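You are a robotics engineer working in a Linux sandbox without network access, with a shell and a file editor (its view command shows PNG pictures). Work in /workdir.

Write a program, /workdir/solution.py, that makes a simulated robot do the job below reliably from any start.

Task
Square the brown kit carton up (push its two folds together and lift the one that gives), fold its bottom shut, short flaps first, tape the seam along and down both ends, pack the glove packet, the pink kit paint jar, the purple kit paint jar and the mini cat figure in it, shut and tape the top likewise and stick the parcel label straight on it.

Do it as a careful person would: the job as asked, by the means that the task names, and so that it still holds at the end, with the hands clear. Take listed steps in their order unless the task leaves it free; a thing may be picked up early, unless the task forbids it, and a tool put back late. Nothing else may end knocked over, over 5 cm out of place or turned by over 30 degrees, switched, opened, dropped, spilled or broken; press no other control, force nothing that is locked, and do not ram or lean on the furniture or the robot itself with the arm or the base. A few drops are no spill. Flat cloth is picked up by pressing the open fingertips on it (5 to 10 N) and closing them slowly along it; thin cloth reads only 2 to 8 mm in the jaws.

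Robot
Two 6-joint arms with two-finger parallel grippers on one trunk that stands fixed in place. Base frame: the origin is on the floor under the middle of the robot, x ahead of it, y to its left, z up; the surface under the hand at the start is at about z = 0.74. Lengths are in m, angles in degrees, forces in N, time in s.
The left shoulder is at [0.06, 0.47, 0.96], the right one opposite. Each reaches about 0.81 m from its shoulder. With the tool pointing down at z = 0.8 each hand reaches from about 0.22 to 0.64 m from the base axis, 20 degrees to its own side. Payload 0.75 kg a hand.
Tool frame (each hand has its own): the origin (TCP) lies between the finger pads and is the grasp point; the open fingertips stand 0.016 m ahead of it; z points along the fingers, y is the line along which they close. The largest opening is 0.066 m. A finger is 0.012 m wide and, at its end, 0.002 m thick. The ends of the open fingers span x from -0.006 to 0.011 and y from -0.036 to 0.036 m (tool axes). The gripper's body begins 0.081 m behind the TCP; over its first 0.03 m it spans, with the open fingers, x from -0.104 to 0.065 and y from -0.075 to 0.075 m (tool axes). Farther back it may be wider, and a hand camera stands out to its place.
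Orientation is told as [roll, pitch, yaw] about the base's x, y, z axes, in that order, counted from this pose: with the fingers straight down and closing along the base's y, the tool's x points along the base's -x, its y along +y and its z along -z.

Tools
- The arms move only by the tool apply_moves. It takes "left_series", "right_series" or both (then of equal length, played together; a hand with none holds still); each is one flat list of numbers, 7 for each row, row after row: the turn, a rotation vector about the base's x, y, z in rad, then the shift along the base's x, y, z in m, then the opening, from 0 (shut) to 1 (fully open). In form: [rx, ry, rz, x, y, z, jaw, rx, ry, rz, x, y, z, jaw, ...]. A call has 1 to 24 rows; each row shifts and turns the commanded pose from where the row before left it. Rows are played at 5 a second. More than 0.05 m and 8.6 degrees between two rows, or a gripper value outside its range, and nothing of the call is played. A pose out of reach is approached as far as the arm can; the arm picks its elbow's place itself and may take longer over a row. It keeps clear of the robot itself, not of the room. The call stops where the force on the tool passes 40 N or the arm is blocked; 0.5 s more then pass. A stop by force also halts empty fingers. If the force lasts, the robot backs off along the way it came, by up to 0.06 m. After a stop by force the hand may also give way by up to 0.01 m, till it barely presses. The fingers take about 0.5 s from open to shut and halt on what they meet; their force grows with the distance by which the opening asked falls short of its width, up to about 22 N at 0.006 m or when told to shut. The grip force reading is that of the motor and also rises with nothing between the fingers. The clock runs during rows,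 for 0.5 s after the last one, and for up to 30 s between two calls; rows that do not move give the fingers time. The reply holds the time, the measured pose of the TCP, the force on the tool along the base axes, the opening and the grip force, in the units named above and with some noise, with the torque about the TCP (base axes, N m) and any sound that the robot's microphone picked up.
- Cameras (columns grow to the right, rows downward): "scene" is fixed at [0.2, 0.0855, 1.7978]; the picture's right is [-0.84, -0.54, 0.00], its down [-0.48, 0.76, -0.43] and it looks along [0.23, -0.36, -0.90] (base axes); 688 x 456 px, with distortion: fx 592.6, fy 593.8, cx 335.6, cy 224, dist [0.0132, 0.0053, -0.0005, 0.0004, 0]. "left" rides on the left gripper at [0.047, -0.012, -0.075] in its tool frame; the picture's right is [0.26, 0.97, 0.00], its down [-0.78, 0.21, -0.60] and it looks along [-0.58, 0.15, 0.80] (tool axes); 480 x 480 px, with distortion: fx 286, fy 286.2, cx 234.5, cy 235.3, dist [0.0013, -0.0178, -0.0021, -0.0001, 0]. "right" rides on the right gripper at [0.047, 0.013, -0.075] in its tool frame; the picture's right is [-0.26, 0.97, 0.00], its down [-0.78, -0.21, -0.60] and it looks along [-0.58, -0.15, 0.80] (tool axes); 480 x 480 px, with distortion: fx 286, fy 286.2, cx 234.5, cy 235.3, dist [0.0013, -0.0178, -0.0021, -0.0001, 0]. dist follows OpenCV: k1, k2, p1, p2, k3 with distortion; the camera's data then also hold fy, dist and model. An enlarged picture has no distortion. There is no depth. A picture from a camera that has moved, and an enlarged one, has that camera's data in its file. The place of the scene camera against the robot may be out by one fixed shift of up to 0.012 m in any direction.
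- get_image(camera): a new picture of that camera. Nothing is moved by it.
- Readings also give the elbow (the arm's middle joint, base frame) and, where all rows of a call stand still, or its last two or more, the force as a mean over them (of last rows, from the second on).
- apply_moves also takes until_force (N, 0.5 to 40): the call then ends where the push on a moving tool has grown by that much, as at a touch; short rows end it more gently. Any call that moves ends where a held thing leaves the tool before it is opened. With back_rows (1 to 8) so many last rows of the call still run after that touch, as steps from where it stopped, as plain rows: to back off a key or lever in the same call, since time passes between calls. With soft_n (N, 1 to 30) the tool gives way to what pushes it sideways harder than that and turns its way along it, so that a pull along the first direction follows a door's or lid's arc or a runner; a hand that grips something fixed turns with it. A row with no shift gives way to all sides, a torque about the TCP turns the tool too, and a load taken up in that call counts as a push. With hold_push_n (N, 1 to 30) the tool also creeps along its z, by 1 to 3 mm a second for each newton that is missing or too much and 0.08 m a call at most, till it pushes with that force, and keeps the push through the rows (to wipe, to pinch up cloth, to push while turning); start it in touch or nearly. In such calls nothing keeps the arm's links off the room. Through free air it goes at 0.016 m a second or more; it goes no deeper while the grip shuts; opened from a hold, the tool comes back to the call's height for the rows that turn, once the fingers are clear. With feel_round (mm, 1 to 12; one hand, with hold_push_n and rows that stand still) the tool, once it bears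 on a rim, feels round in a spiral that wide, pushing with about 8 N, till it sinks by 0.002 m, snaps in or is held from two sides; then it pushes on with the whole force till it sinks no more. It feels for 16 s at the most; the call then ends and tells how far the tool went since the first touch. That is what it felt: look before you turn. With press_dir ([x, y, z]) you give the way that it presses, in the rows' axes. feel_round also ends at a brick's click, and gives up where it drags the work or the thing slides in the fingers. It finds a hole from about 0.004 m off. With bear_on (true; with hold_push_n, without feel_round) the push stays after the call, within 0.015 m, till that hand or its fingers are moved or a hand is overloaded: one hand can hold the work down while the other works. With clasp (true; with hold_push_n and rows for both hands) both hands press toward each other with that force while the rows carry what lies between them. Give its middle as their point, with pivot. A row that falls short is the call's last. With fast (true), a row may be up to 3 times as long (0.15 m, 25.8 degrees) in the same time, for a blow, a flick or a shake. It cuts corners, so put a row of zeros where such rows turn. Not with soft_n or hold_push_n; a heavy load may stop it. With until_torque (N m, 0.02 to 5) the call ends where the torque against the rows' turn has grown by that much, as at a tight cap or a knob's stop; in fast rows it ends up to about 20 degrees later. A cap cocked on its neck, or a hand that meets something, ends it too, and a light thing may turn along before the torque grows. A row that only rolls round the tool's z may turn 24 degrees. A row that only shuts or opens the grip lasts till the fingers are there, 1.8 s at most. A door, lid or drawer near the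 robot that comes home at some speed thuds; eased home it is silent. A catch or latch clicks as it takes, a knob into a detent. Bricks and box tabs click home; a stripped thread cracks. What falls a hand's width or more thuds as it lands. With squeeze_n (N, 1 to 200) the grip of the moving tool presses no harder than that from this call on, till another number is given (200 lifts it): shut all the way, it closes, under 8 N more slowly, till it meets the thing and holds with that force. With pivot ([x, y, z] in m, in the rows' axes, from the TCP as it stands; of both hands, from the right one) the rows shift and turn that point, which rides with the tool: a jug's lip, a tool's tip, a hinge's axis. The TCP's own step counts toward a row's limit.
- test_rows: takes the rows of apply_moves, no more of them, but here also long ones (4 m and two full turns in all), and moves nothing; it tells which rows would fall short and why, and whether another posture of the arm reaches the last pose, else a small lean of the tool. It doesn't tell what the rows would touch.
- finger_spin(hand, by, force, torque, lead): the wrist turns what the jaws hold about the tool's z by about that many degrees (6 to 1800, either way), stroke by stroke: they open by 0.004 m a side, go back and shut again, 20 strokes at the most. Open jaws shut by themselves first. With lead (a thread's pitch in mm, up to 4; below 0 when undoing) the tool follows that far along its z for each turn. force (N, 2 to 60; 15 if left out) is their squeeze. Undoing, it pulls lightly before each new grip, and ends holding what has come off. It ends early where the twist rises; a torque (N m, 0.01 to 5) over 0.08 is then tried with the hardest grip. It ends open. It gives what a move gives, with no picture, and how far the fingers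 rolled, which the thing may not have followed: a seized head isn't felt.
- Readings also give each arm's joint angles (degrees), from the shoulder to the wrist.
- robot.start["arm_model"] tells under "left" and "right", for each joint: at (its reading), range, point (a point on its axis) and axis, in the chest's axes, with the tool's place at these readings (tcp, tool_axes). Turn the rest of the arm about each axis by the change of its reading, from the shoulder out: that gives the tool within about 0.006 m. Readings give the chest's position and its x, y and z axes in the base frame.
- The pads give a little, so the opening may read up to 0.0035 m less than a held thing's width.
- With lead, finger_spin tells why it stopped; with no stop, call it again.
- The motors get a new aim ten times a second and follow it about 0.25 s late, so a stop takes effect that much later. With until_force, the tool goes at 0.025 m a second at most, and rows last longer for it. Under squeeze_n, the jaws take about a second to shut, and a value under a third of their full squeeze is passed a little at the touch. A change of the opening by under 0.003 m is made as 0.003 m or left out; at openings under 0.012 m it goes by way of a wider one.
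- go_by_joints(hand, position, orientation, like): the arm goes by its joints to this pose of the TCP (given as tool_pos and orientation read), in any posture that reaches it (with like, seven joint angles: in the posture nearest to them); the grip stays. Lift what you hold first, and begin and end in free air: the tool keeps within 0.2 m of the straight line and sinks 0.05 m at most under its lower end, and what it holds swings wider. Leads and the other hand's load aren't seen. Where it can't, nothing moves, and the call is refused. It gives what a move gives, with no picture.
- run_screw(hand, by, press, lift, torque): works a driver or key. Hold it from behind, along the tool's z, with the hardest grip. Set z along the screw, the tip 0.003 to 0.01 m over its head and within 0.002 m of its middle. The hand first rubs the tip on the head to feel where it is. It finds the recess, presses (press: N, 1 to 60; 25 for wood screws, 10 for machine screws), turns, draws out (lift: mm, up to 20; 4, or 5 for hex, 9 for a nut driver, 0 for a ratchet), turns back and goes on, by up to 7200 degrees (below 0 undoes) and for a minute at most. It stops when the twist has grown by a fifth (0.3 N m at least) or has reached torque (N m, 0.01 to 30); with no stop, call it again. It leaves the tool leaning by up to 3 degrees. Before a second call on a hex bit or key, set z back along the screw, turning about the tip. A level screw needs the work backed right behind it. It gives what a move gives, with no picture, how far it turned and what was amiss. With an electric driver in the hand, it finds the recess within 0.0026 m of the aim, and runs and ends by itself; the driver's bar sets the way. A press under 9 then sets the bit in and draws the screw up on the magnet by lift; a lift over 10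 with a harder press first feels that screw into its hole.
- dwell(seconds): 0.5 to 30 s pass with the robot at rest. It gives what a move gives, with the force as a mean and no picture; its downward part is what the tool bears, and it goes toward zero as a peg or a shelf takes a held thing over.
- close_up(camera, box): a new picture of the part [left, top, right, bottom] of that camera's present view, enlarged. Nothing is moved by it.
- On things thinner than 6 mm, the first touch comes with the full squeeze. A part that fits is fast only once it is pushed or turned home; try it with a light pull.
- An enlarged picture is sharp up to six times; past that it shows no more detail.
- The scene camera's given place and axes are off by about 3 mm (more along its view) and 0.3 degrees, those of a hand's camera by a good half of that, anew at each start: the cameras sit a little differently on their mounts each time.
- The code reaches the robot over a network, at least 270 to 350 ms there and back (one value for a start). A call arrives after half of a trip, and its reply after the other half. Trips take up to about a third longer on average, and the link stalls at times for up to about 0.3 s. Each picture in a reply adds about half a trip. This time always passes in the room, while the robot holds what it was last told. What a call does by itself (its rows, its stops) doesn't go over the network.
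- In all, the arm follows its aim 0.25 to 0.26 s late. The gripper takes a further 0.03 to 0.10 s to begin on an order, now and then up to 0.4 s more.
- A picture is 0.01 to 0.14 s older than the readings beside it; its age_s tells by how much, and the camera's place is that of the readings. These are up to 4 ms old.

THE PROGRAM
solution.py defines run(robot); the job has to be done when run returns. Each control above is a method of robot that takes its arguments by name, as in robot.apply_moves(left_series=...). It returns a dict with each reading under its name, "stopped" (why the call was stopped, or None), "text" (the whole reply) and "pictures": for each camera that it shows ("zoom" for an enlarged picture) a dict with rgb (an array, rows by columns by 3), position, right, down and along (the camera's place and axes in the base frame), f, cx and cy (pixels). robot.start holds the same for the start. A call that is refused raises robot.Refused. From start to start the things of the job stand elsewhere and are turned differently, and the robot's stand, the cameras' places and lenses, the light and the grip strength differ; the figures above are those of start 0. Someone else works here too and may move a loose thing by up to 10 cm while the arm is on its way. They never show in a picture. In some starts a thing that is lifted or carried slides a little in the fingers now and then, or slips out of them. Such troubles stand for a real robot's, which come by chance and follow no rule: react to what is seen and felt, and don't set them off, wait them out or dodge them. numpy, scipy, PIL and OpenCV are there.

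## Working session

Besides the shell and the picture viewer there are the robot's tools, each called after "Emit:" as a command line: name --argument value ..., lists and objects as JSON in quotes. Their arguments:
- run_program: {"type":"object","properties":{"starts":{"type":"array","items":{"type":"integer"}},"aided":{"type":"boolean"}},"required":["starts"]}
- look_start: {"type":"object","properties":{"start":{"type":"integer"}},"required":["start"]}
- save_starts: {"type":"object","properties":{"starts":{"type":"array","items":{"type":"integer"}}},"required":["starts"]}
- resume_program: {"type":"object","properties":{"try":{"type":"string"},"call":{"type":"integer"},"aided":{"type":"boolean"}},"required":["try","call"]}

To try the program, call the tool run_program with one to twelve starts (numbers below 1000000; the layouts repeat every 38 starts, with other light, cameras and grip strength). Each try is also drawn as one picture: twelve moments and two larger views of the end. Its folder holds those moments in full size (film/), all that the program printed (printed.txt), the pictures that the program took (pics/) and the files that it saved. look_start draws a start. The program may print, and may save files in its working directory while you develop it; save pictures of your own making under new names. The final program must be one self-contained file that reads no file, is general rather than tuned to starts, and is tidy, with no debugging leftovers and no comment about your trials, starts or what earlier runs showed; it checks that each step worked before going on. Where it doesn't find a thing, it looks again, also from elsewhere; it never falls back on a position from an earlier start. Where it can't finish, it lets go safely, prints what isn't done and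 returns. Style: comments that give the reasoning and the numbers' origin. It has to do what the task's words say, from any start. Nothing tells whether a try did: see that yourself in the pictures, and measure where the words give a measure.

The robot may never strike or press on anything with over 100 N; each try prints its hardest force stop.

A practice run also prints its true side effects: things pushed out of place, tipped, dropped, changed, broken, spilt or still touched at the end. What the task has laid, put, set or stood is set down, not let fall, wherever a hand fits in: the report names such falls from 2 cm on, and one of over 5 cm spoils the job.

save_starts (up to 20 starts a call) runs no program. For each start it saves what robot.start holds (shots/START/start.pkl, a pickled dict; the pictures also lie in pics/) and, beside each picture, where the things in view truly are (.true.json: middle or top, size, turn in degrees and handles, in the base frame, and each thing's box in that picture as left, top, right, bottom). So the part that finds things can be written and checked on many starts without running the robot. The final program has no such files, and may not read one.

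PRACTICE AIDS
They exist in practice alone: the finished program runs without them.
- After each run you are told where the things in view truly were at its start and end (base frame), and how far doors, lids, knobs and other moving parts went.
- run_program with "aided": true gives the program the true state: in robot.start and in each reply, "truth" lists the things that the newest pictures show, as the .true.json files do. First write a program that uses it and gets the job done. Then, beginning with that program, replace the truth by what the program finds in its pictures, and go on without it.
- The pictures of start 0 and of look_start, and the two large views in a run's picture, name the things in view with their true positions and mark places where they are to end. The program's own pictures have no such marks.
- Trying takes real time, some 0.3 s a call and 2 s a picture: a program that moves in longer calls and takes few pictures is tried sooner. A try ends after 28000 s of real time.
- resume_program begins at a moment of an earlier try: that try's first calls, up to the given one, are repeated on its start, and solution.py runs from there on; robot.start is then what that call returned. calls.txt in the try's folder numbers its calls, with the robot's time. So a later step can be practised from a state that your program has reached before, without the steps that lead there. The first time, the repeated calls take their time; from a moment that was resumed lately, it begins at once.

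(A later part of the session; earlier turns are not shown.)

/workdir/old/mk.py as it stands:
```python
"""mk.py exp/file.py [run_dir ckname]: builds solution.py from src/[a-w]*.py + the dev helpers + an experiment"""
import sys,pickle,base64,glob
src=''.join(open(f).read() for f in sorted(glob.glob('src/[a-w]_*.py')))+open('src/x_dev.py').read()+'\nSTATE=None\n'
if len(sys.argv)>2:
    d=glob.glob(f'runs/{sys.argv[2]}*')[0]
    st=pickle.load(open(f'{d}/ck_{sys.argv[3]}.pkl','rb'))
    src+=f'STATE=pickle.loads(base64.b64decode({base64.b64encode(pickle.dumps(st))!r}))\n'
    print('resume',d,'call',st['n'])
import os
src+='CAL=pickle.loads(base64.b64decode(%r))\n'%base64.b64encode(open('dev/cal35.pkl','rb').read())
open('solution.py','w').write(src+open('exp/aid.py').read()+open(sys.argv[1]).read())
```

```bash
cd /workdir; cat src/x_dev.py; cat exp/f3.py; cat dev/mk.py; ls runs | tail -20; ls dev
```

```text
import pickle,warnings,base64,itertools,zlib,sys,traceback
TOPCLASS=[c for c in list(globals().values()) if isinstance(c,type) and issubclass(c,Body)][-1]
warnings.simplefilter('ignore')
V=vec; P=itertools.product
def r3(v,n=3): return np.round(np.asarray(v,float),n).tolist() if n else np.round(v).astype(int).tolist()
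def mm(v): return r3(np.asarray(v)*1e3,0)
def log(*a):
    with open('log.txt','a') as f: print(*a,file=f)
def freeze(o):
    n=type(o).__name__
    if n=='View': return ('@',n,dict(K=o.K,given=o.given,T=o.T,free=np.ones(o.free.shape,np.uint8),side=None))
    if n in ('Arm','Tube','Box'): return ('@',n,freeze(o.__dict__))
    return {k:freeze(v) for k,v in o.items()} if isinstance(o,dict) else o
def thaw(o):
    if isinstance(o,tuple) and len(o)==3 and isinstance(o[0],str) and o[0]=='@':
        n=object.__new__(globals()[o[1]]); n.__dict__.update(thaw(o[2])); return n
    return {k:thaw(v) for k,v in o.items()} if isinstance(o,dict) else o
def true_tube(T):
    """T: name -> truth entry. The flat frame (6 dof) and the angle."""
    g=lambda k:T.get('brown kit carton '+k); W=[g(w+' wall')['now'] if w!='back' else 180-g('back wall')['now'] for w in ('left','right','back') if g(w+' wall')]
    if not W: return None
    a=np.mean(W); u=V(cos(a),0,sin(a)); n=V(-sin(a),0,cos(a)); M={'front':V(0.11,0,BOARD),'back':V(0.11,0,BOARD)+0.15*u,'left':V(0,0,BOARD)+0.075*u,'right':V(0.22,0,BOARD)+0.075*u}
    O={'back':Z,'left':n,'right':-n}; A=[];B=[]
    for w,p in M.items():
        h=0.051 if w in ('front','back') else 0.047
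        for end,s in (('top',1),('bottom',-1)):
            t=g(f'{w} {end} flap')
            if t: A.append(p+s*h*Y); B.append(t['pivot'])
        t=g(w+' wall')
        if t: A.append(p+O[w]*BOARD/2); B.append(t['centre'])
    if 'brown kit carton' in T: A.append(M['front']-Z*BOARD/2); B.append(T['brown kit carton']['centre'])
    if len(A)<4: return None
    A,B=np.array(A),np.array(B); R=Rotation.align_vectors(B-B.mean(0),A-A.mean(0))[0].as_matrix()
    return Tube(pose(B.mean(0)-R@A.mean(0),R),a)
def true_box(T,like,gauge):
    t=true_tube(T)
    if t is None: return None
    t.frame=gauge@t.frame
    if isinstance(like,Tube): return t
    b=t.as_box(); end='bottom'
    if b.frame[2,2]<0: b.frame=b.frame@pose((0,0,-HEIGHT),rot(Y,180)); b.skew=-b.skew; end='top'
    if b.frame[:3,0]@like.frame[:3,0]<0: b.frame=b.frame@pose(R=rot(Z,180))
    b.flaps=dict(like.flaps); b.seen=[]
    for w in ('front','back','left','right'):
        f=T.get(f'brown kit carton {w} {end} flap')
        if f: k=min(SIDES,key=lambda k:norm(b.hinge(k,0)[:3,3]-at(gauge,f['pivot']))); b.flaps[k]=f['now']; b.seen.append(k)
    return b
def show(b):
    if b is None: return 'none'
    K=b.frame; s=f"{mm(K[:3,3])} h{heading(K[:3,0]):.1f}"+(f" tilt{np.degrees(np.arccos(min(K[2,2],1))):.0f}" if K[2,2]<0.9995 else '')
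    return s+(f" a{b.angle:.1f}" if isinstance(b,Tube) else f" sk{b.skew:.1f} "+' '.join(f"{k[0]}{v:.0f}{'' if k in getattr(b,'seen',SIDES) else '?'}" for k,v in b.flaps.items()))
class Bot(TOPCLASS):
    cheat=True; verbose=False
    def __init__(s,robot,states=()):
        st=[x for x in states if abs(x['t']-robot.start['t'])<0.02] or ([min(states,key=lambda x:np.abs(x['arms']['left'][2]['q']-np.delete(robot.start['left_joint angles'],2)).sum())] if states and robot.start['t']>0 else [])
        if st:
            s.__dict__.update(thaw(st[0])); s.robot=robot; s.left,s.right=s.arms['left'],s.arms['right']; log('resumed',s.n,s.done)
        else:
            s.n=0; s.t=0; s.truth={}; s.now={}; s.gauge=np.eye(4); s.done=[]; s.tag=''; TOPCLASS.__init__(s,robot); s.note(robot.start)
    def ck(s,name):
        pickle.dump(freeze({k:v for k,v in s.__dict__.items() if k not in ('robot','left','right','last','verbose','cheat')}),open(f'ck_{name}.pkl','wb')); open('cks.txt','a').write(f'{name} {s.n} {s.t:.0f}\n')
    def note(s,r):
        if r.get('truth') and r.get('pictures'):
            s.now={}
            for t in r['truth']: s.now[t['name']+('2' if t['name'] in s.now else '')]=t
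            s.truth.update(s.now)
        elif r.get('truth'):
            s.now={}
            for t in r['truth']: s.now[t['name']+('2' if t['name'] in s.now else '')]=t
    def call(s,name,**k):
        r=TOPCLASS.call(s,name,**k); s.n+=1; s.t=r.get('t',s.t); s.note(r); s.last=r
        extra=[l for l in r['text'].split('\n') if l and not l.startswith(('left_','right_','chest','t:','taken')) and 'joints allow' not in l and 'of its own' not in l and 'so far' not in l and ('heard' not in l or 'thud' in l) and l!=r['stopped']]
        if extra or r['stopped']: log(s.n,'!!',re.sub(r'stopped in|: the force on the tool passed its limit|\(the readings.*stop\)|; the commanded pose.*|hand|, approached as far as the arm can','',f"{r['stopped'] or ''} {extra or ''}"),s.where())
        for c,p in (r.get('pictures') or {}).items():
            p=dict(p,rgb=cv2.imencode('.png',np.asarray(p['rgb'],np.uint8))[1])
            pickle.dump(dict(pic=p,cam=k.get('camera'),state=freeze({k:v for k,v in s.__dict__.items() if k in ('arms','box','places','gauge','front','left_edge','overhead_fix','mounts','mount_fix')}),truth=r.get('truth'),tag=s.where()),open(f'shot_{s.n:04d}.pkl','wb'))
        return r
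    def where(s):
        return '>'.join(dict.fromkeys(f.name for f in traceback.extract_stack() if hasattr(TOPCLASS,f.name) and f.name not in ('call','play','move','swing','look','look_down','find_box','best')))
    def tb(s): return true_box(s.now,s.box,s.gauge)
    def say(s,tag='',hands=HANDS):
        log(s.n,tag,*[f"{h[0].upper()}{mm(s.arms[h].lag)}w{s.arms[h].width*1e3:.1f}" for h in hands],show(s.tb()))
    def rate(s,*a,**k): s.found=TOPCLASS.rate(s,*a,**k); return s.found
    def best(s,side,make,*a,**k):
        o=TOPCLASS.best(s,side,make,*a,**k); s.rate(side,[make(*o)],*a[1:4])
        if s.verbose==1 or s.found[0]<0.006: log(s.n,'best',s.where(),side,[r3(x,2) if np.ndim(x)<2 else '.' for x in o],mm(s.found[0]))
        return o
    def trace(s,*a,**k):
        s.tr=True; r=TOPCLASS.trace(s,*a,**k); s.tr=False; return r
    def move(s,*a,**k):
        r=TOPCLASS.move(s,*a,**k)
        if getattr(s,'tr',0) and s.verbose==1: s.say()
        return r
    def survey(s):
        TOPCLASS.survey(s); s.call('get_image',camera='scene'); t=true_tube(s.now)
        if t: s.gauge=s.box.frame@inv(standing(*t.frame[:2,3],TABLE,heading(t.frame[:3,0])))
        log('flat',show(s.box),'gauge',mm(at(s.gauge,(0.4,-0.1,TABLE))-V(0.4,-0.1,TABLE)),f'{heading(s.gauge[:3,0]):.1f} edges {s.front:.3f} {s.left_edge:.3f}',*[f'{n[:4]}{s.off(n)}' for n in s.places if n!=LEAFLET])
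    def true_place(s,name,like=None):
        like=s.places[name] if like is None else like
        key={PACKET:'glove packet',CAT:'mini cat figure',FEEDER:'parcel label',GUN:'red tape gun'}.get(name,'jar')
        L=[s.gauge@pose(t['centre'],rot(Z,t['yaw']))@pose((0.0365,0.009,0) if name==GUN else (0,0,0)) for k,t in s.now.items() if key in k and 'centre' in t]
        return min(L,key=lambda K:norm((K-like)[:3,3])) if L else None
    def off(s,name):
        K=s.true_place(name)
        return '?' if K is None else mm((s.places[name]-K)[:2,3])+([] if 'jar' in name else [round(wrap(heading(s.places[name][:3,0])-heading(K[:3,0]),180))])
    def check_place(s,side,name):
        r=TOPCLASS.check_place(s,side,name); (r is None or s.verbose or name==GUN) and log(s.n,'check',name[:4],None if r is None else 'ok',s.off(name)); return r
    def find_again(s,name):
        TOPCLASS.find_again(s,name); log(s.n,'AGAIN',name,mm(s.places[name][:3,3]),s.off(name))
    def carry(s,side,name,plan):
        r=TOPCLASS.carry(s,side,name,plan); (not r or s.verbose) and log(s.n,'carry',side,name[:4],r,mm(plan[2][:3,3]),'lean',round(np.degrees(np.arccos(min(1,-plan[0][2,2]))))); return r
    def find_box(s,*a,**k):
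        if not s.cheat: r=TOPCLASS.find_box(s,*a,**k); log(s.n,s.where(),'saw',show(s.box),'| true',show(s.tb())); return r
        s.go_home(*HANDS); K=s.box.frame; s.look_down(at(K,(0.15,0,0.03)) if isinstance(s.box,Tube) else K[:3,3],0.27 if isinstance(s.box,Tube) else 0.22); t=s.tb(); log(s.n,s.where(),show(t),'' if t is None else f'd{mm((t.frame-K)[:2,3])},{wrap(heading(t.frame[:3,0])-heading(K[:3,0])):.0f}')
        if t: t.frame=standing(*t.frame[:2,3],K[2,3],heading(t.frame[:3,0])); t.__dict__.pop('seen',0); s.box=t
    def pin_ledge(s,w,h): r=TOPCLASS.pin_ledge(s,w,h); log(s.n,'pin',*w,f'h{h*1e3:.1f} miss {r*1e3:.1f} e{s.err*1e3:.0f}',mm(s.left.lag)); return r
    def feel_table(s,*a): s.err=TOPCLASS.feel_table(s,*a); return s.err
    def pinch(s,side,name,*a,**k):
        r=TOPCLASS.pinch(s,side,name,*a,**k)
        if not 0.0015<s.arms[side].width<0.005: log(s.n,'PINCH',side,name,s.arms[side].width)
        return r
    def true_gun(s):
        t=s.now.get('red tape gun'); N=s.right.tcp@inv(GUN_HOLD)
        if not t: return None
        c,h=at(s.gauge,t['centre']),at(s.gauge,t['handles'][0])
        f=lambda p:np.r_[(N[:3,:3]@spin(p)@V(-.0936,-.0176,0)-(h-c))*1e3,np.degrees(np.arccos((N[:3,:3]@spin(p))[2,2]))-t['tilt'],p*0.01]
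        p=least_squares(f,np.ones(3)*.1).x; R=N[:3,:3]@spin(p); s.inhand=p
        return pose(c+R@V(.0365,.009,0),R)
    def gunsay(s,tag='',face=None):
        G=s.true_gun(); b=s.tb()
        if G is None or b is None: return log(s.n,tag,'?')
        N=s.right.tcp@inv(GUN_HOLD); p=at(inv(b.frame),at(G,ROLLER))
        if face: p=V((p-face[0])@face[1],p[1],(p-face[0])@face[2])
        log(s.n,tag,mm(p),'in hand',r3(s.inhand,0),mm(at(inv(N),at(G,ROLLER))-ROLLER),'box',mm(at(inv(s.box.frame),b.frame[:3,3])))
    def sight_gun(s):
        r=TOPCLASS.sight_gun(s); G=s.true_gun(); log(s.n,f'sight {r:.2f} droop {-np.degrees(turn_between(GUN_HOLD,s.hold))[1]:.1f}','' if G is None else f'true {s.inhand[1]:.1f}'); return r
    def roll(s,face,along,slope,off):
        r=TOPCLASS.roll(s,face,along,slope,off); k='FSN'[[face is f for f in (FAR_END,SEAM,NEAR_END)].index(True)]
        if s.verbose==2: s.gunsay(f'{k} {along*1e3:.0f} {off*1e3:.0f} {r or ""}',face)
        s.tag+=(' '+k if off>0.01 and s.tag[-1:]!=k else '')+''.join(f" {'' if x=='rip' else x}{along*1e3:.0f}" for x in r)
        if r and 'red tape gun' in s.now and s.tb(): G=s.true_gun(); s.lat=getattr(s,'lat',[])+[(at(inv(s.tb().frame),at(G,ROLLER))[1]*1e3,s.inhand[2])]
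        return r
    def tape(s):
        s.tag=''; s.lat=[]
        try: return TOPCLASS.tape(s)
        finally: log(s.n,'tape',s.tag,*(['| lat,rot',r3(np.min(s.lat,0),0),r3(np.max(s.lat,0),0)] if s.lat else []))
    def pack(s): TOPCLASS.pack(s); s.go_home(*HANDS); s.look_down(s.box.frame[:3,3],0.15); s.inbox()
    def seal_bottom(s): s.seal()
    def seal_top(s): s.seal()
    def inbox(s):
        log(s.n,'in box',[(k[:5],mm(at(inv(s.box.frame)@s.gauge,V(*t['centre']))),round(wrap(t['yaw']-heading(s.box.frame[:3,0]),180)),t['tilt']) for k,t in s.now.items() if ('jar' in k or 'cat' in k or 'glove' in k) and 'centre' in t])
    def steps(s,*names):
        for n in names:
            if n in s.done: continue
            try: getattr(s,n)()
            except Exception as e: log('TROUBLE' if isinstance(e,Trouble) else 'ERROR',n,repr(e),'>'.join(f'{f.name}' for f in traceback.extract_tb(e.__traceback__)[1:]),'' if isinstance(e,Trouble) else traceback.extract_tb(e.__traceback__)[-1].line); s.call('get_image',camera='scene'); return False
            s.done.append(n); s.ck(n)
        return True
ALL='survey clear_table square_up shut_bottom seal_bottom swivel flip fill shut_top seal_top take_label stick_label'.split()
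def run(robot):
    b=Bot(robot,STATES); b.steps(*ALL)
"""mk.py exp/file.py [run_dir ckname]...: builds solution.py from src/[a-w]*.py + the dev helpers + an experiment"""
import sys,pickle,base64,glob,zlib
src=''.join(open(f).read() for f in sorted(glob.glob('src/[a-x]_*.py'))); S=[]
for run,ck in zip(sys.argv[2::2],sys.argv[3::2]):
    for d in sorted(glob.glob(f'runs/{run}')+glob.glob(f'runs/{run}_*')):
        for f in glob.glob(f'{d}/ck_{ck}.pkl'):
            S.append(pickle.load(open(f,'rb'))); print('resume',d,'call',S[-1]['n'])
src+=f'STATES=pickle.loads(zlib.decompress(base64.b64decode({base64.b64encode(zlib.compress(pickle.dumps(S)))!r})))\n'
open('solution.py','w').write(src+open(sys.argv[1]).read())
093_start7
094_start7
095_start7
096_start7
097_start7
098_start7
099_start7
100_start7
101_start7
102_start7
103_start0
103_start1
103_start12
103_start2
103_start35
103_start4
103_start5
103_start6
103_start8
104_start6
boxshots.pkl
cal1.py
cal35.pkl
data.py
db.pkl
db.py
design.py
dry.py
fit1.py
fit2.py
hm.py
last.sh
layouts.py
lib.py
logs.sh
mk.py
mont.py
plan.py
rect.py
rel.py
s1.py
s2.py
s3.py
s4.py
s5.py
v1.py
v2.py
v3.py
v4.py
v5.py
```

```bash
cd /workdir; cat src/h_pack.py src/i_tape.py
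```

```text
# ---------------------------------------------------------------- packing
# The short flaps sweep through both ends of the carton when they are pressed in. Only the flat
# packet may lie there; the jars and the cat stand in a row across the middle. The packet goes
# in tilted by 15 degrees, which keeps the hand's rail off the short flap above it.

FLOOR = -HEIGHT - 0.0005  # in the middle; the short flaps raise it by a board at the ends
PLACES = {
    PACKET: [pose((0.046 * end, y, FLOOR + BOARD + 0.0195), rot(Y, -15 * end) @ rot(Z, 90))
             for end in (-1, 1) for y in (0.012, -0.012)],
    PINK: [pose((0, 0.047, FLOOR + 0.025), rot(Z, yaw)) for yaw in (90, 70, 110)],
    PURPLE: [pose((0, -0.047, FLOOR + 0.025), rot(Z, yaw)) for yaw in (90, 70, 110)],
    CAT: [pose((0, 0, FLOOR + 0.0385))]}
# How far over its middle each is held, and the squeeze in N; the packet is of thin card.
HOLDS = {PACKET: (0.013, 7), PINK: (0.019, 14), PURPLE: (0.019, 14), CAT: (0.0275, 10)}
PARKED = 0.17  # the work on the carton stays to the right of this y


class Packer(Folder):
    def plan_carry(self, side, name, goals, exact):
        """The tool's poses at both ends and the goal, for the best way to bring a thing to one of
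        these goals; None if there is none. Only the packet has to be gripped in one direction."""
        frame, size, boxes = self.places[name], SIZES[name], self.around([name])
        yaws = (0, 180) if name == PACKET or name == CAT and exact else range(0, 360, 20)
        picks = [frame @ pose(R=rot(Z, yaw)) for yaw in yaws]
        puts = [goal @ pose(R=rot(Z, yaw)) for goal in goals for yaw in ((0, 180) if exact else range(0, 360, 30))]
        plans = []
        for lean in (0, 8, -8, 16, -16, 24, -24) + (34, -34, 44, -44) * (not exact):
            hold = tool((HOLDS[name][0] + 1e-4 * abs(lean)) * Z, rot(Y, lean) @ -Z, Y)
            rate = lambda frames, rise, width: self.rate(side, [[shifted(K @ hold, rise * Z), K @ hold] for K in frames], boxes, width)
            room, pick = rate(picks, 0.07, OPENING if len(yaws) > 2 else min(size[1] + 0.018, OPENING))
            if room > 0.003:
                room_there, put = rate(puts, 0.1, size[1] + 0.008)
                if room_there > 0.003:
                    goal = puts[put] @ inv(picks[pick]) @ frame
                    plans.append((min(room, room_there, 0.0095) - 1e-4 * abs(lean), picks[pick] @ hold, puts[put] @ hold, goal))
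                    if min(room, room_there) >= 0.0095:
                        break
        return max(plans, key=lambda plan: plan[0])[1:] if plans else None

    def descend(self, side, T, speed=0.08):
        """Goes straight to T from a settled pose, and tells whether nothing was in the way."""
        free = self.move({side: T}, speed=speed) and norm(self.arms[side].lag) < 0.009
        if free:
            self.settle(side, tries=2)
        return free

    def pick(self, side, name, T):
        """Takes a thing with the tool at T, as corrected by a last look, and tells whether it has it."""
        arm, size = self.arms[side], SIZES[name]
        self.travel(side, shifted(T, 0.07 * Z), self.around(), OPENING if size[1] > 0.04 else 0.056)
        self.settle(side)
        correction = self.check_place(side, name)
        if correction is None:
            return False
        T = correction @ T
        self.move({side: shifted(T, 0.045 * Z)})
        self.settle(side)
        if self.descend(side, T):
            self.grip(side, 0, rest=3, squeeze_n=HOLDS[name][1])
            if abs(arm.width - size[1]) < 0.011 and self.shift(side, 0.07 * Z) and arm.width > 0.02:
                arm.load = at(inv(T) @ self.places.pop(name), box_points(size))
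                return True
        self.release(side, OPENING)
        return False

    def release(self, side, width):
        """The fingers open wide only when they are over the neighbours, before the hand goes up."""
        arm = self.arms[side]
        arm.load = np.zeros((0, 3))
        self.grip(side, min(arm.width + 0.011, width), rest=2)
        self.shift(side, 0.007 * Z)
        self.grip(side, width)
        self.shift(side, 0.11 * Z if arm.goal[2, 3] < 0.83 else 0.03 * Z)

    def carry(self, side, name, plan):
        """Tries to bring a thing to its goal, and tells whether it was set down there."""
        arm, (pick, put, goal) = self.arms[side], plan
        if not self.pick(side, name, pick):
            return False
        held = self.travel(side, shifted(put, (0.115 if self.boxed(goal) else 0.06) * Z), self.around())
        if held:
            self.settle(side)
            held = self.descend(side, shifted(put, 0.01 * Z))
            held = held and self.move({side: shifted(put, -0.001 * Z)}, speed=0.03)
        held = held and arm.width > 0.02
        self.places[name] = standing(*(goal if held else arm.tcp)[:2, 3], TABLE + SIZES[name][2] / 2,
                                     heading(goal[:3, 0]) * (name in (PACKET, CAT)))
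        self.release(side, min(max(arm.width, 0.03) + 0.02, OPENING))
        if not held:
            self.find_again(name)
        return held

    def boxed(self, frame):
        return isinstance(self.box, Box) and (np.abs(at(inv(self.box.frame), frame[:3, 3]))[:2] < (LENGTH / 2, WIDTH / 2)).all()

    def plan_parking(self, side, name):
        """A way to a spot that lies on the table and leaves a finger's room round the thing: on the
        left, or for the right hand in the middle, from where the left one takes it on."""
        xs = np.arange(0.28, 0.61, 0.012)
        xs, ys = (xs, np.arange(0.45, PARKED + 0.005, -0.012)) if side == 'left' else (xs[:9:2], np.arange(0.04, -0.09, -0.02))
        others, reach = self.around([name]), max(SIZES[name][:2]) / 2
        spots = [pose((x, y, TABLE + SIZES[name][2] / 2)) for y in ys for x in xs
                 if min(x - self.front, self.left_edge - y) > reach + 0.014
                 and gap(vec(x, y, TABLE + 0.005)[None], others) > reach + 0.028]
        return self.plan_carry(side, name, spots[:5], False)

    def clear_table(self):
        """Parks the things to pack on the left, out of the carton's way."""
        for _ in range(16):
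            names = sorted((name for name in HOLDS if self.places[name][1, 3] < PARKED), key=lambda name: -self.places[name][1, 3])
            plans = ((side, name, self.plan_parking(side, name)) for side in HANDS for name in (names if side == 'left' else names[::-1]))
            side, name, plan = next((choice for choice in plans if choice[2]), (None,) * 3)
            if not names:
                return
            if plan is None:
                break
            self.carry(side, name, plan)
            if side == 'right' or self.places[name][1, 3] < PARKED:
                self.go_home(side)
        raise Trouble('the table cannot be cleared for the carton')

    def pack(self):
        for name, places in PLACES.items():
            for _ in range(6):
                # What can't be gripped as it has to go in is first put where it can.
                plan = (self.plan_carry('left', name, [self.box.frame @ place for place in places], True)
                        or self.plan_parking('left', name))
                if plan is None:
                    raise Trouble(f'the {name} cannot be put in')
                self.carry('left', name, plan)
                if self.boxed(self.places[name]):
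                    break
            else:
                raise Trouble(f'the {name} does not stay in the fingers')
            del self.places[name]


# ---------------------------------------------------------------- taping
# The gun's frame lies in the middle of its roll: x points to its head, and z is up as it lies
# on the table. Its measures are from close-ups. The fingers lean by 45 degrees, so that a
# longer part of their pads bears on the handle and the gun doesn't droop. The hand's camera is
# toward the roll: that way the wrist can turn the gun from one end of the carton to the other.

ROLLER, ROLLER_RADIUS, HANDLE = vec(0.105, -0.06, 0), 0.012, 0.022
GUN_HOLD = tool((-0.083, -0.0245, -0.01), X - Z, -Y)
RING = np.array([[cos(a), sin(a), 0] for a in range(0, 360, 12)])
GUN_POINTS = np.vstack([ring + z * Z for z in (-0.029, 0, 0.029) for ring in (0.054 * RING, ROLLER + 0.012 * RING[::3])]
                       + [np.linspace((-0.06, y, z), (-0.187, y, z), 10) for y in (-0.035, -0.012) for z in (-0.015, 0.015)]
                       + [np.linspace((0.04, -0.01, z), (0.094, -0.033, z), 5) for z in (-0.029, 0.029)])
# The faces that the tape runs over: where the roller's axle is at their upper edge or middle,
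# the way along it, and the outward normal.
END, TOP = LENGTH / 2 + BOARD + ROLLER_RADIUS, BOARD + ROLLER_RADIUS
FAR_END, SEAM, NEAR_END = (-END * X, Z, -X), (TOP * Z, X, Z), (END * X, Z, X)
# The loose tape between the roll and the roller, 48 mm wide, and the table on either side of it.
LOOSE_TAPE = [('orange', weight, np.vstack([np.linspace((0.07, -0.003, z), (0.11, -0.048, z), 15) for z in np.r_[zs, -zs]]))
              for weight, zs in ((1, np.arange(0.001, 0.024, 0.002)), (-1, np.arange(0.025, 0.04, 0.002)))]
UPRIGHT_GUN = 80  # at this slope the fingers are right over the roller


class Taper(Packer):
    def take_gun(self):
        for _ in range(4):
            self.travel('right', shifted(self.places[GUN] @ GUN_HOLD, 0.07 * Z), self.around([GUN]), 0.05)
            self.settle('right')
            if self.check_place('right', GUN) is None:
                continue
            T = self.places[GUN] @ GUN_HOLD
            self.move({'right': shifted(T, 0.05 * Z)})
            self.settle('right')
            if self.descend('right', T):
                self.grip('right', 0.028, rest=1)
                self.grip('right', 0, rest=3, squeeze_n=200)
                if self.shift('right', 0.08 * Z) and abs(self.right.width - HANDLE) < 0.004:
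                    self.gun_home, self.hold = self.places.pop(GUN), GUN_HOLD
                    self.right.load = at(inv(GUN_HOLD), GUN_POINTS)
                    return
                self.move({'right': T}, speed=0.05)
            self.grip('right', 0.05, rest=2)
            self.move({'right': shifted(T, 0.08 * Z)})
        raise Trouble('the tape gun cannot be picked up')

    def sight_gun(self):
        """The gun droops in the jaws by up to 6 degrees as it is lifted, which would take its roller
        16 mm off the seam. Held at the far end, it shows that to the scene camera."""
        view = self.look_down(at(self.right.tcp @ inv(self.hold), ROLLER), 0.12)
        holds = [turned(GUN_HOLD, Y, droop) for droop in np.arange(-20, 10, 0.25)]
        scores = [likeness([view], LOOSE_TAPE, self.right.tcp @ inv(hold))[0] for hold in holds]
        if max(scores) > 0.35:
            self.hold = holds[np.argmax(scores)]
            self.right.load = at(inv(self.hold), GUN_POINTS)
        return max(scores)

    def return_gun(self):
        T = self.gun_home @ self.hold
        self.travel('right', shifted(T, 0.07 * Z), self.around())
        self.settle('right')
        self.move({'right': shifted(T, -0.002 * Z)}, speed=0.04)
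        self.grip('right', 0.05, rest=2)
        self.right.load = np.zeros((0, 3))
        self.places[GUN] = self.gun_home
        self.shift('right', 0.07 * Z)

    def hold_seam(self):
        """Presses both long flaps shut near their near end, with one finger on each."""
        box, axes = self.box, self.box.frame[:3, :3]

        def tips(angle):
            return box.on_flap('left', angle, 0.058, -0.06), box.on_flap('right', angle, 0.058, 0.06)

        def place(lean, sign, angle, rise=0.0):
            return fingers(np.mean(tips(angle), 0) + rise * Z, -axes @ (Z + X * tan(lean)), sign * axes @ Y)

        way = self.best('left', lambda *way: [place(*way, 50, 0.03), place(*way, 90)],
                        product((30, 40, 46), (1, -1)), self.around(SIDES), 0.05)
        self.travel('left', place(*way, 50, 0.03), self.around(), 0.064)
        self.settle('left')
        for angle, rise in ((53, 0), (65, 0), (78, 0), (90, 0), (90, -0.015)):
            self.move({'left': place(*way, angle, rise)}, speed=0.05, jaws={'left': norm(np.subtract(*tips(angle))) - 0.002})
        box.flaps.update(left=90, right=90)

    def gun_on(self, face, along, slope, off=0.0):
        """The tool's pose with the roller that far along a face and off it; slope is the angle by
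        which the handle rises from the direction of the near end."""
        origin, way, out = face
        handle = X * cos(slope) + Z * sin(slope)
        R = np.column_stack([-handle, np.cross(handle, Y), Y])
        return self.box.frame @ pose(origin + way * along + out * off - R @ ROLLER, R) @ self.hold

    def roll(self, face, along, slope, off):
        """Goes there, makes up for the lag along the face and gives the sounds that were heard."""
        T = self.gun_on(face, along, slope, off)
        self.move({'right': shifted(T, self.extra)}, speed=0.06)
        if self.right.width < 0.015:
            raise Trouble('the tape gun has slipped out of the fingers')
        self.short = at(T @ inv(self.hold), ROLLER) - at(self.right.tcp @ inv(self.hold), ROLLER)
        out = self.box.frame[:3, :3] @ face[2]
        self.extra = self.extra + 0.6 * (self.short - out * (out @ self.short) * (off < 0.01))
        self.extra *= min(1, 0.015 / max(norm(self.extra), 1e-9))
        sounds, self.heard = self.heard, []
        return sounds

    def slope_for(self, face, slopes):
        """The flatter the gun points at a wall, the less the push turns it in the jaws."""
        def room(slope):
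            path = [self.gun_on(face, along, slope) for along in (0.02, -0.055)]
            return self.rate('right', [path], self.things(), self.right.width, [HOME['left']], 0.015)[0]

        return max(slopes, key=room)

    def tape_up(self, face, slope):
        """Tapes up an end, which takes three rips, and round its edge. The gun yields downward
        under the push, by about as much as it is pressed, so the stroke may have to go on high."""
        for press in (0.018, 0.023, 0.028):
            rips = 0
            self.roll(face, -0.052, slope, 0.015)
            for along in np.arange(-0.052, press + 0.01, 0.007):
                for sound in self.roll(face, along, slope, -press):
                    rips = rips + 1 if sound == 'rip' else 0
                if rips >= 3:
                    self.roll(face, along + 0.02, slope, -press)
                    self.roll(face, along + 0.048, slope, -0.008)
                    return
            self.roll(face, 0.045, slope, 0.02)
        raise Trouble('the tape does not stick to the end of the carton')

    def tape_seam(self, start, end):
        """Rolls along with the hand held 10 mm off its aim, which is 5 to 15 N. Where the tape snaps
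        or stays silent, it goes back and presses harder; such a patch has a snap of its own."""
        for patch, bearing in enumerate((0.01, 0.012, 0.014)):
            good, press = start, bearing - 0.002
            for along in np.r_[start, np.linspace(start, end, int((end - start) / 0.009) + 2)]:
                sounds = self.roll(SEAM, along, UPRIGHT_GUN, -press)
                press = np.clip(press + 0.7 * (bearing + self.short[2]), bearing - 0.005, bearing + 0.006)
                if along > good + 0.04 or 'snap' in sounds and not (patch and along < start + 0.01):
                    break
                good = along if sounds else good
            else:
                return
            start = max(good - 0.035, -0.108)
            self.shift('right', 0.028 * Z)
            self.roll(SEAM, start, UPRIGHT_GUN, 0.012)
        raise Trouble('the tape does not stick to the seam')

    def tape_down(self, slope):
        """Takes the strip on down the near end, and tells whether it stuck. The push grows only till
        the tape is heard, which has to be before the gun has yielded by 2 cm."""
        sounds = self.roll(NEAR_END, -0.005, slope, 0.012)
        for press in (0, 0.006, 0.012, 0.018, 0.024):
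            sounds += self.roll(NEAR_END, -0.005, slope, -press)
            if sounds:
                break
        for along in np.arange(-0.012, -0.062, -0.007):
            # A roller that has caught on the edge stays behind.
            if sounds in (['rip'], ['rip'] * 2) and self.short[2] > -0.01:
                sounds += self.roll(NEAR_END, along, slope, -max(press, 0.012) - 0.004)
        self.shift('right', 0.035 * self.box.frame[:3, 0], speed=0.06)
        return sounds == ['rip'] * 3

    def tape(self):
        """Lays one strip up the far end, along the seam and down the near end. Its way is checked
        by ear: it rips once for each 2 cm that stick, and snaps where it starts anew after a gap."""
        first, last = self.slope_for(FAR_END, (142, 135, 128, 121)), self.slope_for(NEAR_END, (25, 31, 37))
        self.extra = np.zeros(3)
        self.travel('right', self.gun_on(FAR_END, -0.052, first, 0.025), self.around())
        self.settle('right')
        self.sight_gun()
        self.tape_up(FAR_END, first)
        self.roll(SEAM, -0.1, 110, 0.025)
        self.roll(SEAM, -0.099, UPRIGHT_GUN, 0.012)
        self.tape_seam(-0.099, 0)
        # The tape and the roller now hold the flaps, and the left hand can give up the seam.
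        self.back_off('left', by=0.05)
        self.go_home('left')
        self.tape_seam(0, 0.115)
        self.roll(SEAM, 0.115, UPRIGHT_GUN, 0.012)
        self.roll(NEAR_END, 0.03, last, 0.012)
        # Held down in line with the gun's push, the carton doesn't swing away from it.
        self.pin([vec(x, 0, BOARD) for x in (0, 0.025)], (20, 35, 45), range(0, 360, 45), SIDES,
                 [self.gun_on(NEAR_END, along, last, -0.015) for along in (0.05, -0.05)], 0.03)
        stuck = self.tape_down(last)
        # The blade cuts the tape once the roller is 9 cm from the last place where it sticks.
        self.roll(NEAR_END, 0.125, last + 15, 0.02)
        self.back_off('left', by=0.06)
        return stuck
```

```bash
cd /workdir; cat src/j_open.py; cat dev/lib.py dev/data.py
```

```text
# ---------------------------------------------------------------- squaring the carton up
# Pushed from both folds the flat carton only tilts, so its lower layer is held down. The long flap
# below juts out 3.5 mm beyond the short one above, and the left fingertip presses on that ledge.
# The right hand pushes the other fold toward the first and lifts it. The creases spring back by
# over 50 degrees, so it goes on to where they end, at 135 degrees.

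LEDGE = vec(0.12, -FLAT_HALF + 0.0015, BOARD)
SWING = (8, 16, 25, 35, 46, 58, 72, 86, 100, 112, 122, 130, 138)
FLAT_POINTS = np.vstack([border(0, FLAT_LENGTH, -FLAT_HALF, FLAT_HALF, 0.01, -0.001, 0.012), rectangle(0, FLAT_LENGTH, -0.1, 0.1, 0.01, 0.06)])
FLAT_MIDDLE = vec(FLAT_LENGTH / 2, 0, 0)
FLAT_SPOTS = {'left': vec(0.02, -0.105, 0.008), 'right': vec(0.2, 0, FLAT_TOP)}
# The space that the flaps sweep, from 65 mm up and less the 8 mm that a hand is asked to keep.
SWEPT = pose((0.13, 0, 0.115)), (0.48, 2 * FLAT_HALF - 0.016, 0.1)


class Opener(Taper):
    def on_ledge(self, frame, lean, aside, sign, out=0.0, rise=0.0):
        """The left tool, leaning away from the upper layer, with its leading corner on the ledge."""
        way = rot(Z, -aside)
        corner = LEDGE + vec(0, -out, rise) + way @ vec(0.005 * np.sign(aside), 0.002 * cos(lean), 0.002 * sin(lean))
        return frame @ fingers(corner, way @ Y * sin(lean) - Z * cos(lean), sign * Z)

    def under_wall(self, tube, lean, aside, sign, angle, radius=0.125, along=-0.07, rise=0.0):
        """The open right tool with its lower fingertip under the wall at the fold that gives. It is
        nearly in line with the ledge, so that its push doesn't turn the carton."""
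        z = tube.frame[:3, :3] @ rot(Z, aside) @ (-X * sin(lean) - Z * cos(lean))
        T = fingers(tube.on_wall(angle, radius, along) + rise * Z, z, sign * Z)
        return shifted(T, sign * T[:3, 1] * (OPENING / 2 + 0.002))

    def plan_opening(self, tube):
        """The room left by the best way for both hands, and the ways."""
        boxes, frame = self.things(), tube.frame
        pins = list(product((44, 40), (20, 0, 30, 40), (1, -1)))
        paths = [[self.on_ledge(frame, *way, 0.018, 0.03), self.on_ledge(frame, *way, 0, 0.016)] for way in pins]
        room, pin = self.rate('left', paths, boxes + [(frame @ SWEPT[0], SWEPT[1])], enough=0.015)
        lifts = list(product((44, 36), (0, 15, -15), (1, -1)))
        paths = [[self.under_wall(tube, *way, angle) for angle in (138, 90, 45)] + [self.under_wall(tube, *way, 0, 0.172, -0.1, 0.02)]
                 for way in lifts]
        more, lift = self.rate('right', paths, boxes, OPENING, enough=0.015) if room > 0 else (-1, None)
        return (min(room, more), pins[pin], lifts[lift]) if more > 0 else (-1, None, None)

    def swing_room(self, frame):
        """The room for the carton to swing over, and for the right fingertip on the table."""
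        swept = np.vstack([FLAT_POINTS] + [np.linspace((-k, -FLAT_HALF, k), (-k, FLAT_HALF, k), 14) for k in (0.04, 0.075, 0.11)])
        return min(gap(at(frame, swept), self.things()) - 0.008, at(frame, (FLAT_LENGTH + 0.022, -0.1, 0))[0] - self.front)

    def opening_place(self):
        """The place with the most room for all that, and among equals the one with the least turn."""
        places, now = [], heading(self.box.frame[:3, 0])
        for x, y, yaw in product(np.arange(0.29, 0.385, 0.013), np.arange(-0.19, -0.07, 0.015), (now, *range(-115, -69, 7))):
            frame = standing(x, y, TABLE, yaw) @ pose(-LEDGE * vec(1, 1, 0))
            effort = 1e-4 * abs(yaw - now) + 0.002 * (yaw != now) + 0.04 * abs(y + 0.12)
            places.append((min(self.swing_room(frame), 0.025) - effort, frame))
        best = (-1, None)
        for score, frame in sorted(places, key=lambda place: -place[0]):
            if score > best[0]:
                best = max(best, (score + 2 * (self.plan_opening(Tube(frame))[0] - 0.015), frame), key=lambda place: place[0])
        if best[1] is None:
            raise Trouble('there is no room to open the carton')
        return best[1]

    def bring_flat(self, goal):
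        """One fingertip can only shift the flat carton. It is turned by two, at a place where the
        left hand reaches it."""
        start, things = self.box.frame, self.things()
        unturned = shifted(start, at(goal, FLAT_MIDDLE) - at(start, FLAT_MIDDLE))

        def merit(turning):
            stations = [start, *turning, goal]
            points = np.vstack([at(between(A, B, k / 5), FLAT_POINTS) for A, B in zip(stations, stations[1:]) for k in range(1, 6)])
            reach = max(norm((at(K, FLAT_SPOTS['left']) - SHOULDER['left'])[:2]) for K in turning)
            room = min(gap(points, things), points[:, 0].min() - self.front + 0.08, 0.02)  # it may overhang a little
            way = sum(norm((B - A)[:3, 3]) + 0.2 * (A is not B) for A, B in zip(stations, stations[1:]))
            return room - 3 * max(reach - 0.615, 0) - 0.01 * way

        if abs(wrap(heading(goal[:3, 0]) - heading(start[:3, 0]))) < 1:
            return self.slide({'right': FLAT_SPOTS['right']}, goal)
        offsets = [vec(x, y, 0) for x, y in product(np.arange(-0.15, 0.151, 0.025), repeat=2)]
        first, second = max(((A, B) for offset in offsets for A in (start, shifted(unturned, offset))
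                             for B in (goal, shifted(goal, offset))), key=merit)
        if first is not start:
            self.slide({'right': FLAT_SPOTS['right']}, first)
        self.slide(FLAT_SPOTS, second)

    def feel_table(self, side, T, width):
        """By how much higher than at T the fingertip meets the table; it ends 8 mm above it."""
        self.travel(side, shifted(T, 0.035 * Z), self.around(), width)
        self.move({side: shifted(T, 0.006 * Z)})
        self.settle(side)
        self.lower([side], 4, 0.035)
        error = self.arms[side].tcp[2, 3] - T[2, 3]
        self.move({side: shifted(T, (error + 0.008) * Z)})
        return error

    def pin_ledge(self, way, height):
        """Comes in at that height over the lower flap till the upper one stops it, and presses down
        there. Gives how far over the ledge the fingertip then stands: it is 3.5 mm lower on the
        table and 7.5 mm higher on the upper flap."""
        frame = self.box.frame
        error = self.feel_table('left', self.on_ledge(frame, *way, 0.024, -BOARD), 0)
        place = lambda out, rise: self.on_ledge(frame, *way, out, rise + error)
        self.trace({'left': [place(out, height) for out in (0.02, 0.017, 0.014, 0.011, 0.008, 0.005, 0.001, -0.004, -0.008)]})
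        self.shift('left', -Z * (height + 0.017), speed=0.03)
        _, pushed, miss = (self.left.tcp - place(0, 0))[:3, 3] @ frame[:3, :3]
        self.box.frame = frame @ pose(max(pushed - 0.003, 0) * Y)
        return miss

    def lift_fold(self, way):
        """The fingertip doesn't fit under the fold at first and only takes it by its edge, from
        which it would slip later on. So it lifts twice, the second time from farther beneath."""
        error = self.feel_table('right', self.under_wall(self.box, *way, 0, 0.175, -0.1), OPENING)
        place = lambda angle, radius, along, rise=0.0: self.under_wall(self.box, *way, angle, radius, along, rise + error)
        self.trace({'right': [place(0, radius, -0.1, 0.003) for radius in (0.172, 0.167, 0.162)]})
        extra = (self.right.goal - place(0, 0.162, -0.1, 0.003))[:3, 3]
        path = [place(0, 0.142, -0.1, 0.003)] + [place(angle, 0.139, -0.1) for angle in (4, 10, 20, 32, 45)]
        if not self.move({'right': [shifted(T, extra) for T in path]}, speed=0.04, rest=12):
            return
        self.move({'right': [place(angle, 0.15, -0.1) for angle in (32, 20, 8)] + [place(6, 0.16, -0.07)]}, speed=0.06)
        self.trace({'right': [place(angle, 0.125, -0.07) for angle in SWING]}, most=0.008)
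        self.call('dwell', seconds=4)
        self.box.angle = 88
        self.move({'right': [place(angle, 0.125, -0.07) for angle in (122, 105, 88, 72, 60)]}, speed=0.07)

    def square_up(self):
        height, goal = 0.0025, None
        for _ in range(12):
            room, pin, lift = self.plan_opening(self.box)
            room = min(room, self.swing_room(self.box.frame))
            if room < 0.012:
                goal = self.opening_place() if goal is None else goal
            if room < 0.012 and (room < 0.004 or np.abs(at(self.box.frame, FLAT_POINTS) - at(goal, FLAT_POINTS)).max() > 0.012):
                self.bring_flat(goal)
            else:
                miss = self.pin_ledge(pin, height)
                if -0.0018 < miss < 0.003:
                    self.lift_fold(lift)
                    self.back_off('right')
                else:
                    height = np.clip(height - 0.0015 * np.sign(miss), -0.001, 0.006)
                self.back_off('left', by=0.06)
            self.find_box()
            if self.box.angle > 70:
                return
        raise Trouble('the carton does not open')

    def stand_up(self, goal):
        """Takes the upper bottom flap and stands the carton on its top flaps. The hand holds on."""
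        self.box = self.box.as_box()
        centre = pose(-HEIGHT / 2 * Z)
        raised = [pose((*K[:2, 3], 0.93), K[:3, :3]) for K in (self.box.frame @ centre, goal @ centre)]
        stations = [between(*raised, k / 4) @ inv(centre) for k in range(5)] + [shifted(goal, 0.012 * Z)]
        self.pinch('right', 'left', stations, (-24, -30))
        self.drag(['right'], stations)
        self.lower(['right'])
        self.box.frame = goal


import glob as _g
for _f in sorted(_g.glob('/workdir/src/[a-x]_*.py')): exec(compile(open(_f).read(),_f,'exec'))
np.set_printoptions(precision=3,suppress=True,linewidth=170)
exec(open('/workdir/dev/data.py').read())
import glob,json,os,time
def shots(run): return [pickle.load(open(f,'rb')) for f in sorted(glob.glob(f'/workdir/runs/{run}/shot_*.pkl'))]
def mont(ims,cols,w,out='/workdir/v/a.png'):
    ims=[cv2.resize(np.clip(i,0,255).astype(np.uint8),(w,int(i.shape[0]*w/i.shape[1])),interpolation=cv2.INTER_AREA) for i in ims]
    ims=[np.dstack([i]*3) if i.ndim==2 else i for i in ims]
    rows=[ims[k:k+cols] for k in range(0,len(ims),cols)]; o=[]
    for r in rows:
        R_=np.zeros((max(i.shape[0] for i in r),cols*w,3),np.uint8)
        for k,i in enumerate(r): R_[:i.shape[0],k*w:(k+1)*w]=i
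        o.append(R_)
    cv2.imwrite(out,np.vstack(o)[...,::-1])
def load(run):
    """Eyes with the views of a survey run, the truth, the shots"""
    start=int(run.split('start')[1]); st=pickle.load(open(f'/workdir/shots/{start}/start.pkl','rb')) if start<38 else None
    class R: pass
    R.start=st; b=Eyes(R); S=shots(run); T={}
    for s in S:
        for t in s['truth'] or []: T[t['name']+(str(t['centre']) if 'jar' in t['name'] else '')]=t
    def view(s):
        for h in HANDS: b.arms[h].q=s['q'][h]; b.arms[h].width=s['w'][h]
        v=b.view(s['pic'],s['cam'] if s['cam'] in HANDS else None); v.tag=s['tag']; return v
    return b,view,S,T
RUNS=[os.path.basename(d) for d in sorted(glob.glob('/workdir/runs/079_*'),key=lambda d:int(d.split('start')[1]))]
def calibrated(run):
    b,view,S,T=load(run); c=pickle.load(open(f'/workdir/runs/{run}/cal.pkl','rb'))
    for h in HANDS: b.arms[h].__dict__.update(c['arms'][h])
    b.__dict__.update(c['own']); F={}
    for k,t in T.items():
        if 'centre' in t and 'yaw' in t: F[k]=c['gauge']@pose(t['centre'],rot(Z,t['yaw']))
    return b,[view(s) for s in S],F
def rect(v,K,z,half,n=160,im=None):
    a=np.linspace(-half,half,n); x,y=np.meshgrid(a,-a); P_=at(K,np.stack([x,y,0*x+z],-1)); c,w=v.look_up(v.rgb if im is None else im,P_)
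    return c*(0.4+0.6*(w[...,None] if c.ndim==3 else w)),w.mean()
def reload_shot(f):
    """A Bot as it was at a shot, the shot's view, and the truth"""
    s=pickle.load(open(f,'rb')); b=object.__new__(Bot); b.__dict__.update(thaw(s['state'])); b.left,b.right=b.arms['left'],b.arms['right']
    pic=dict(s['pic'],rgb=cv2.imdecode(s['pic']['rgb'],1)); b.now={}
    for t in s['truth'] or []: b.now[t['name']+('2' if t['name'] in b.now else '')]=t
    b.tag=s['tag']; return b,b.view(pic,s['cam'] if s['cam'] in HANDS else None)
def dots(v,P_,c=(0,255,0),im=None,r=1):
    im=np.clip(v.rgb,0,255).astype(np.uint8).copy() if im is None else im
    for p in v.pixels(P_).reshape(-1,2): cv2.circle(im,tuple(int(x) for x in np.clip(np.round(p),-9,9999)),r,c,-1)
    return im
```

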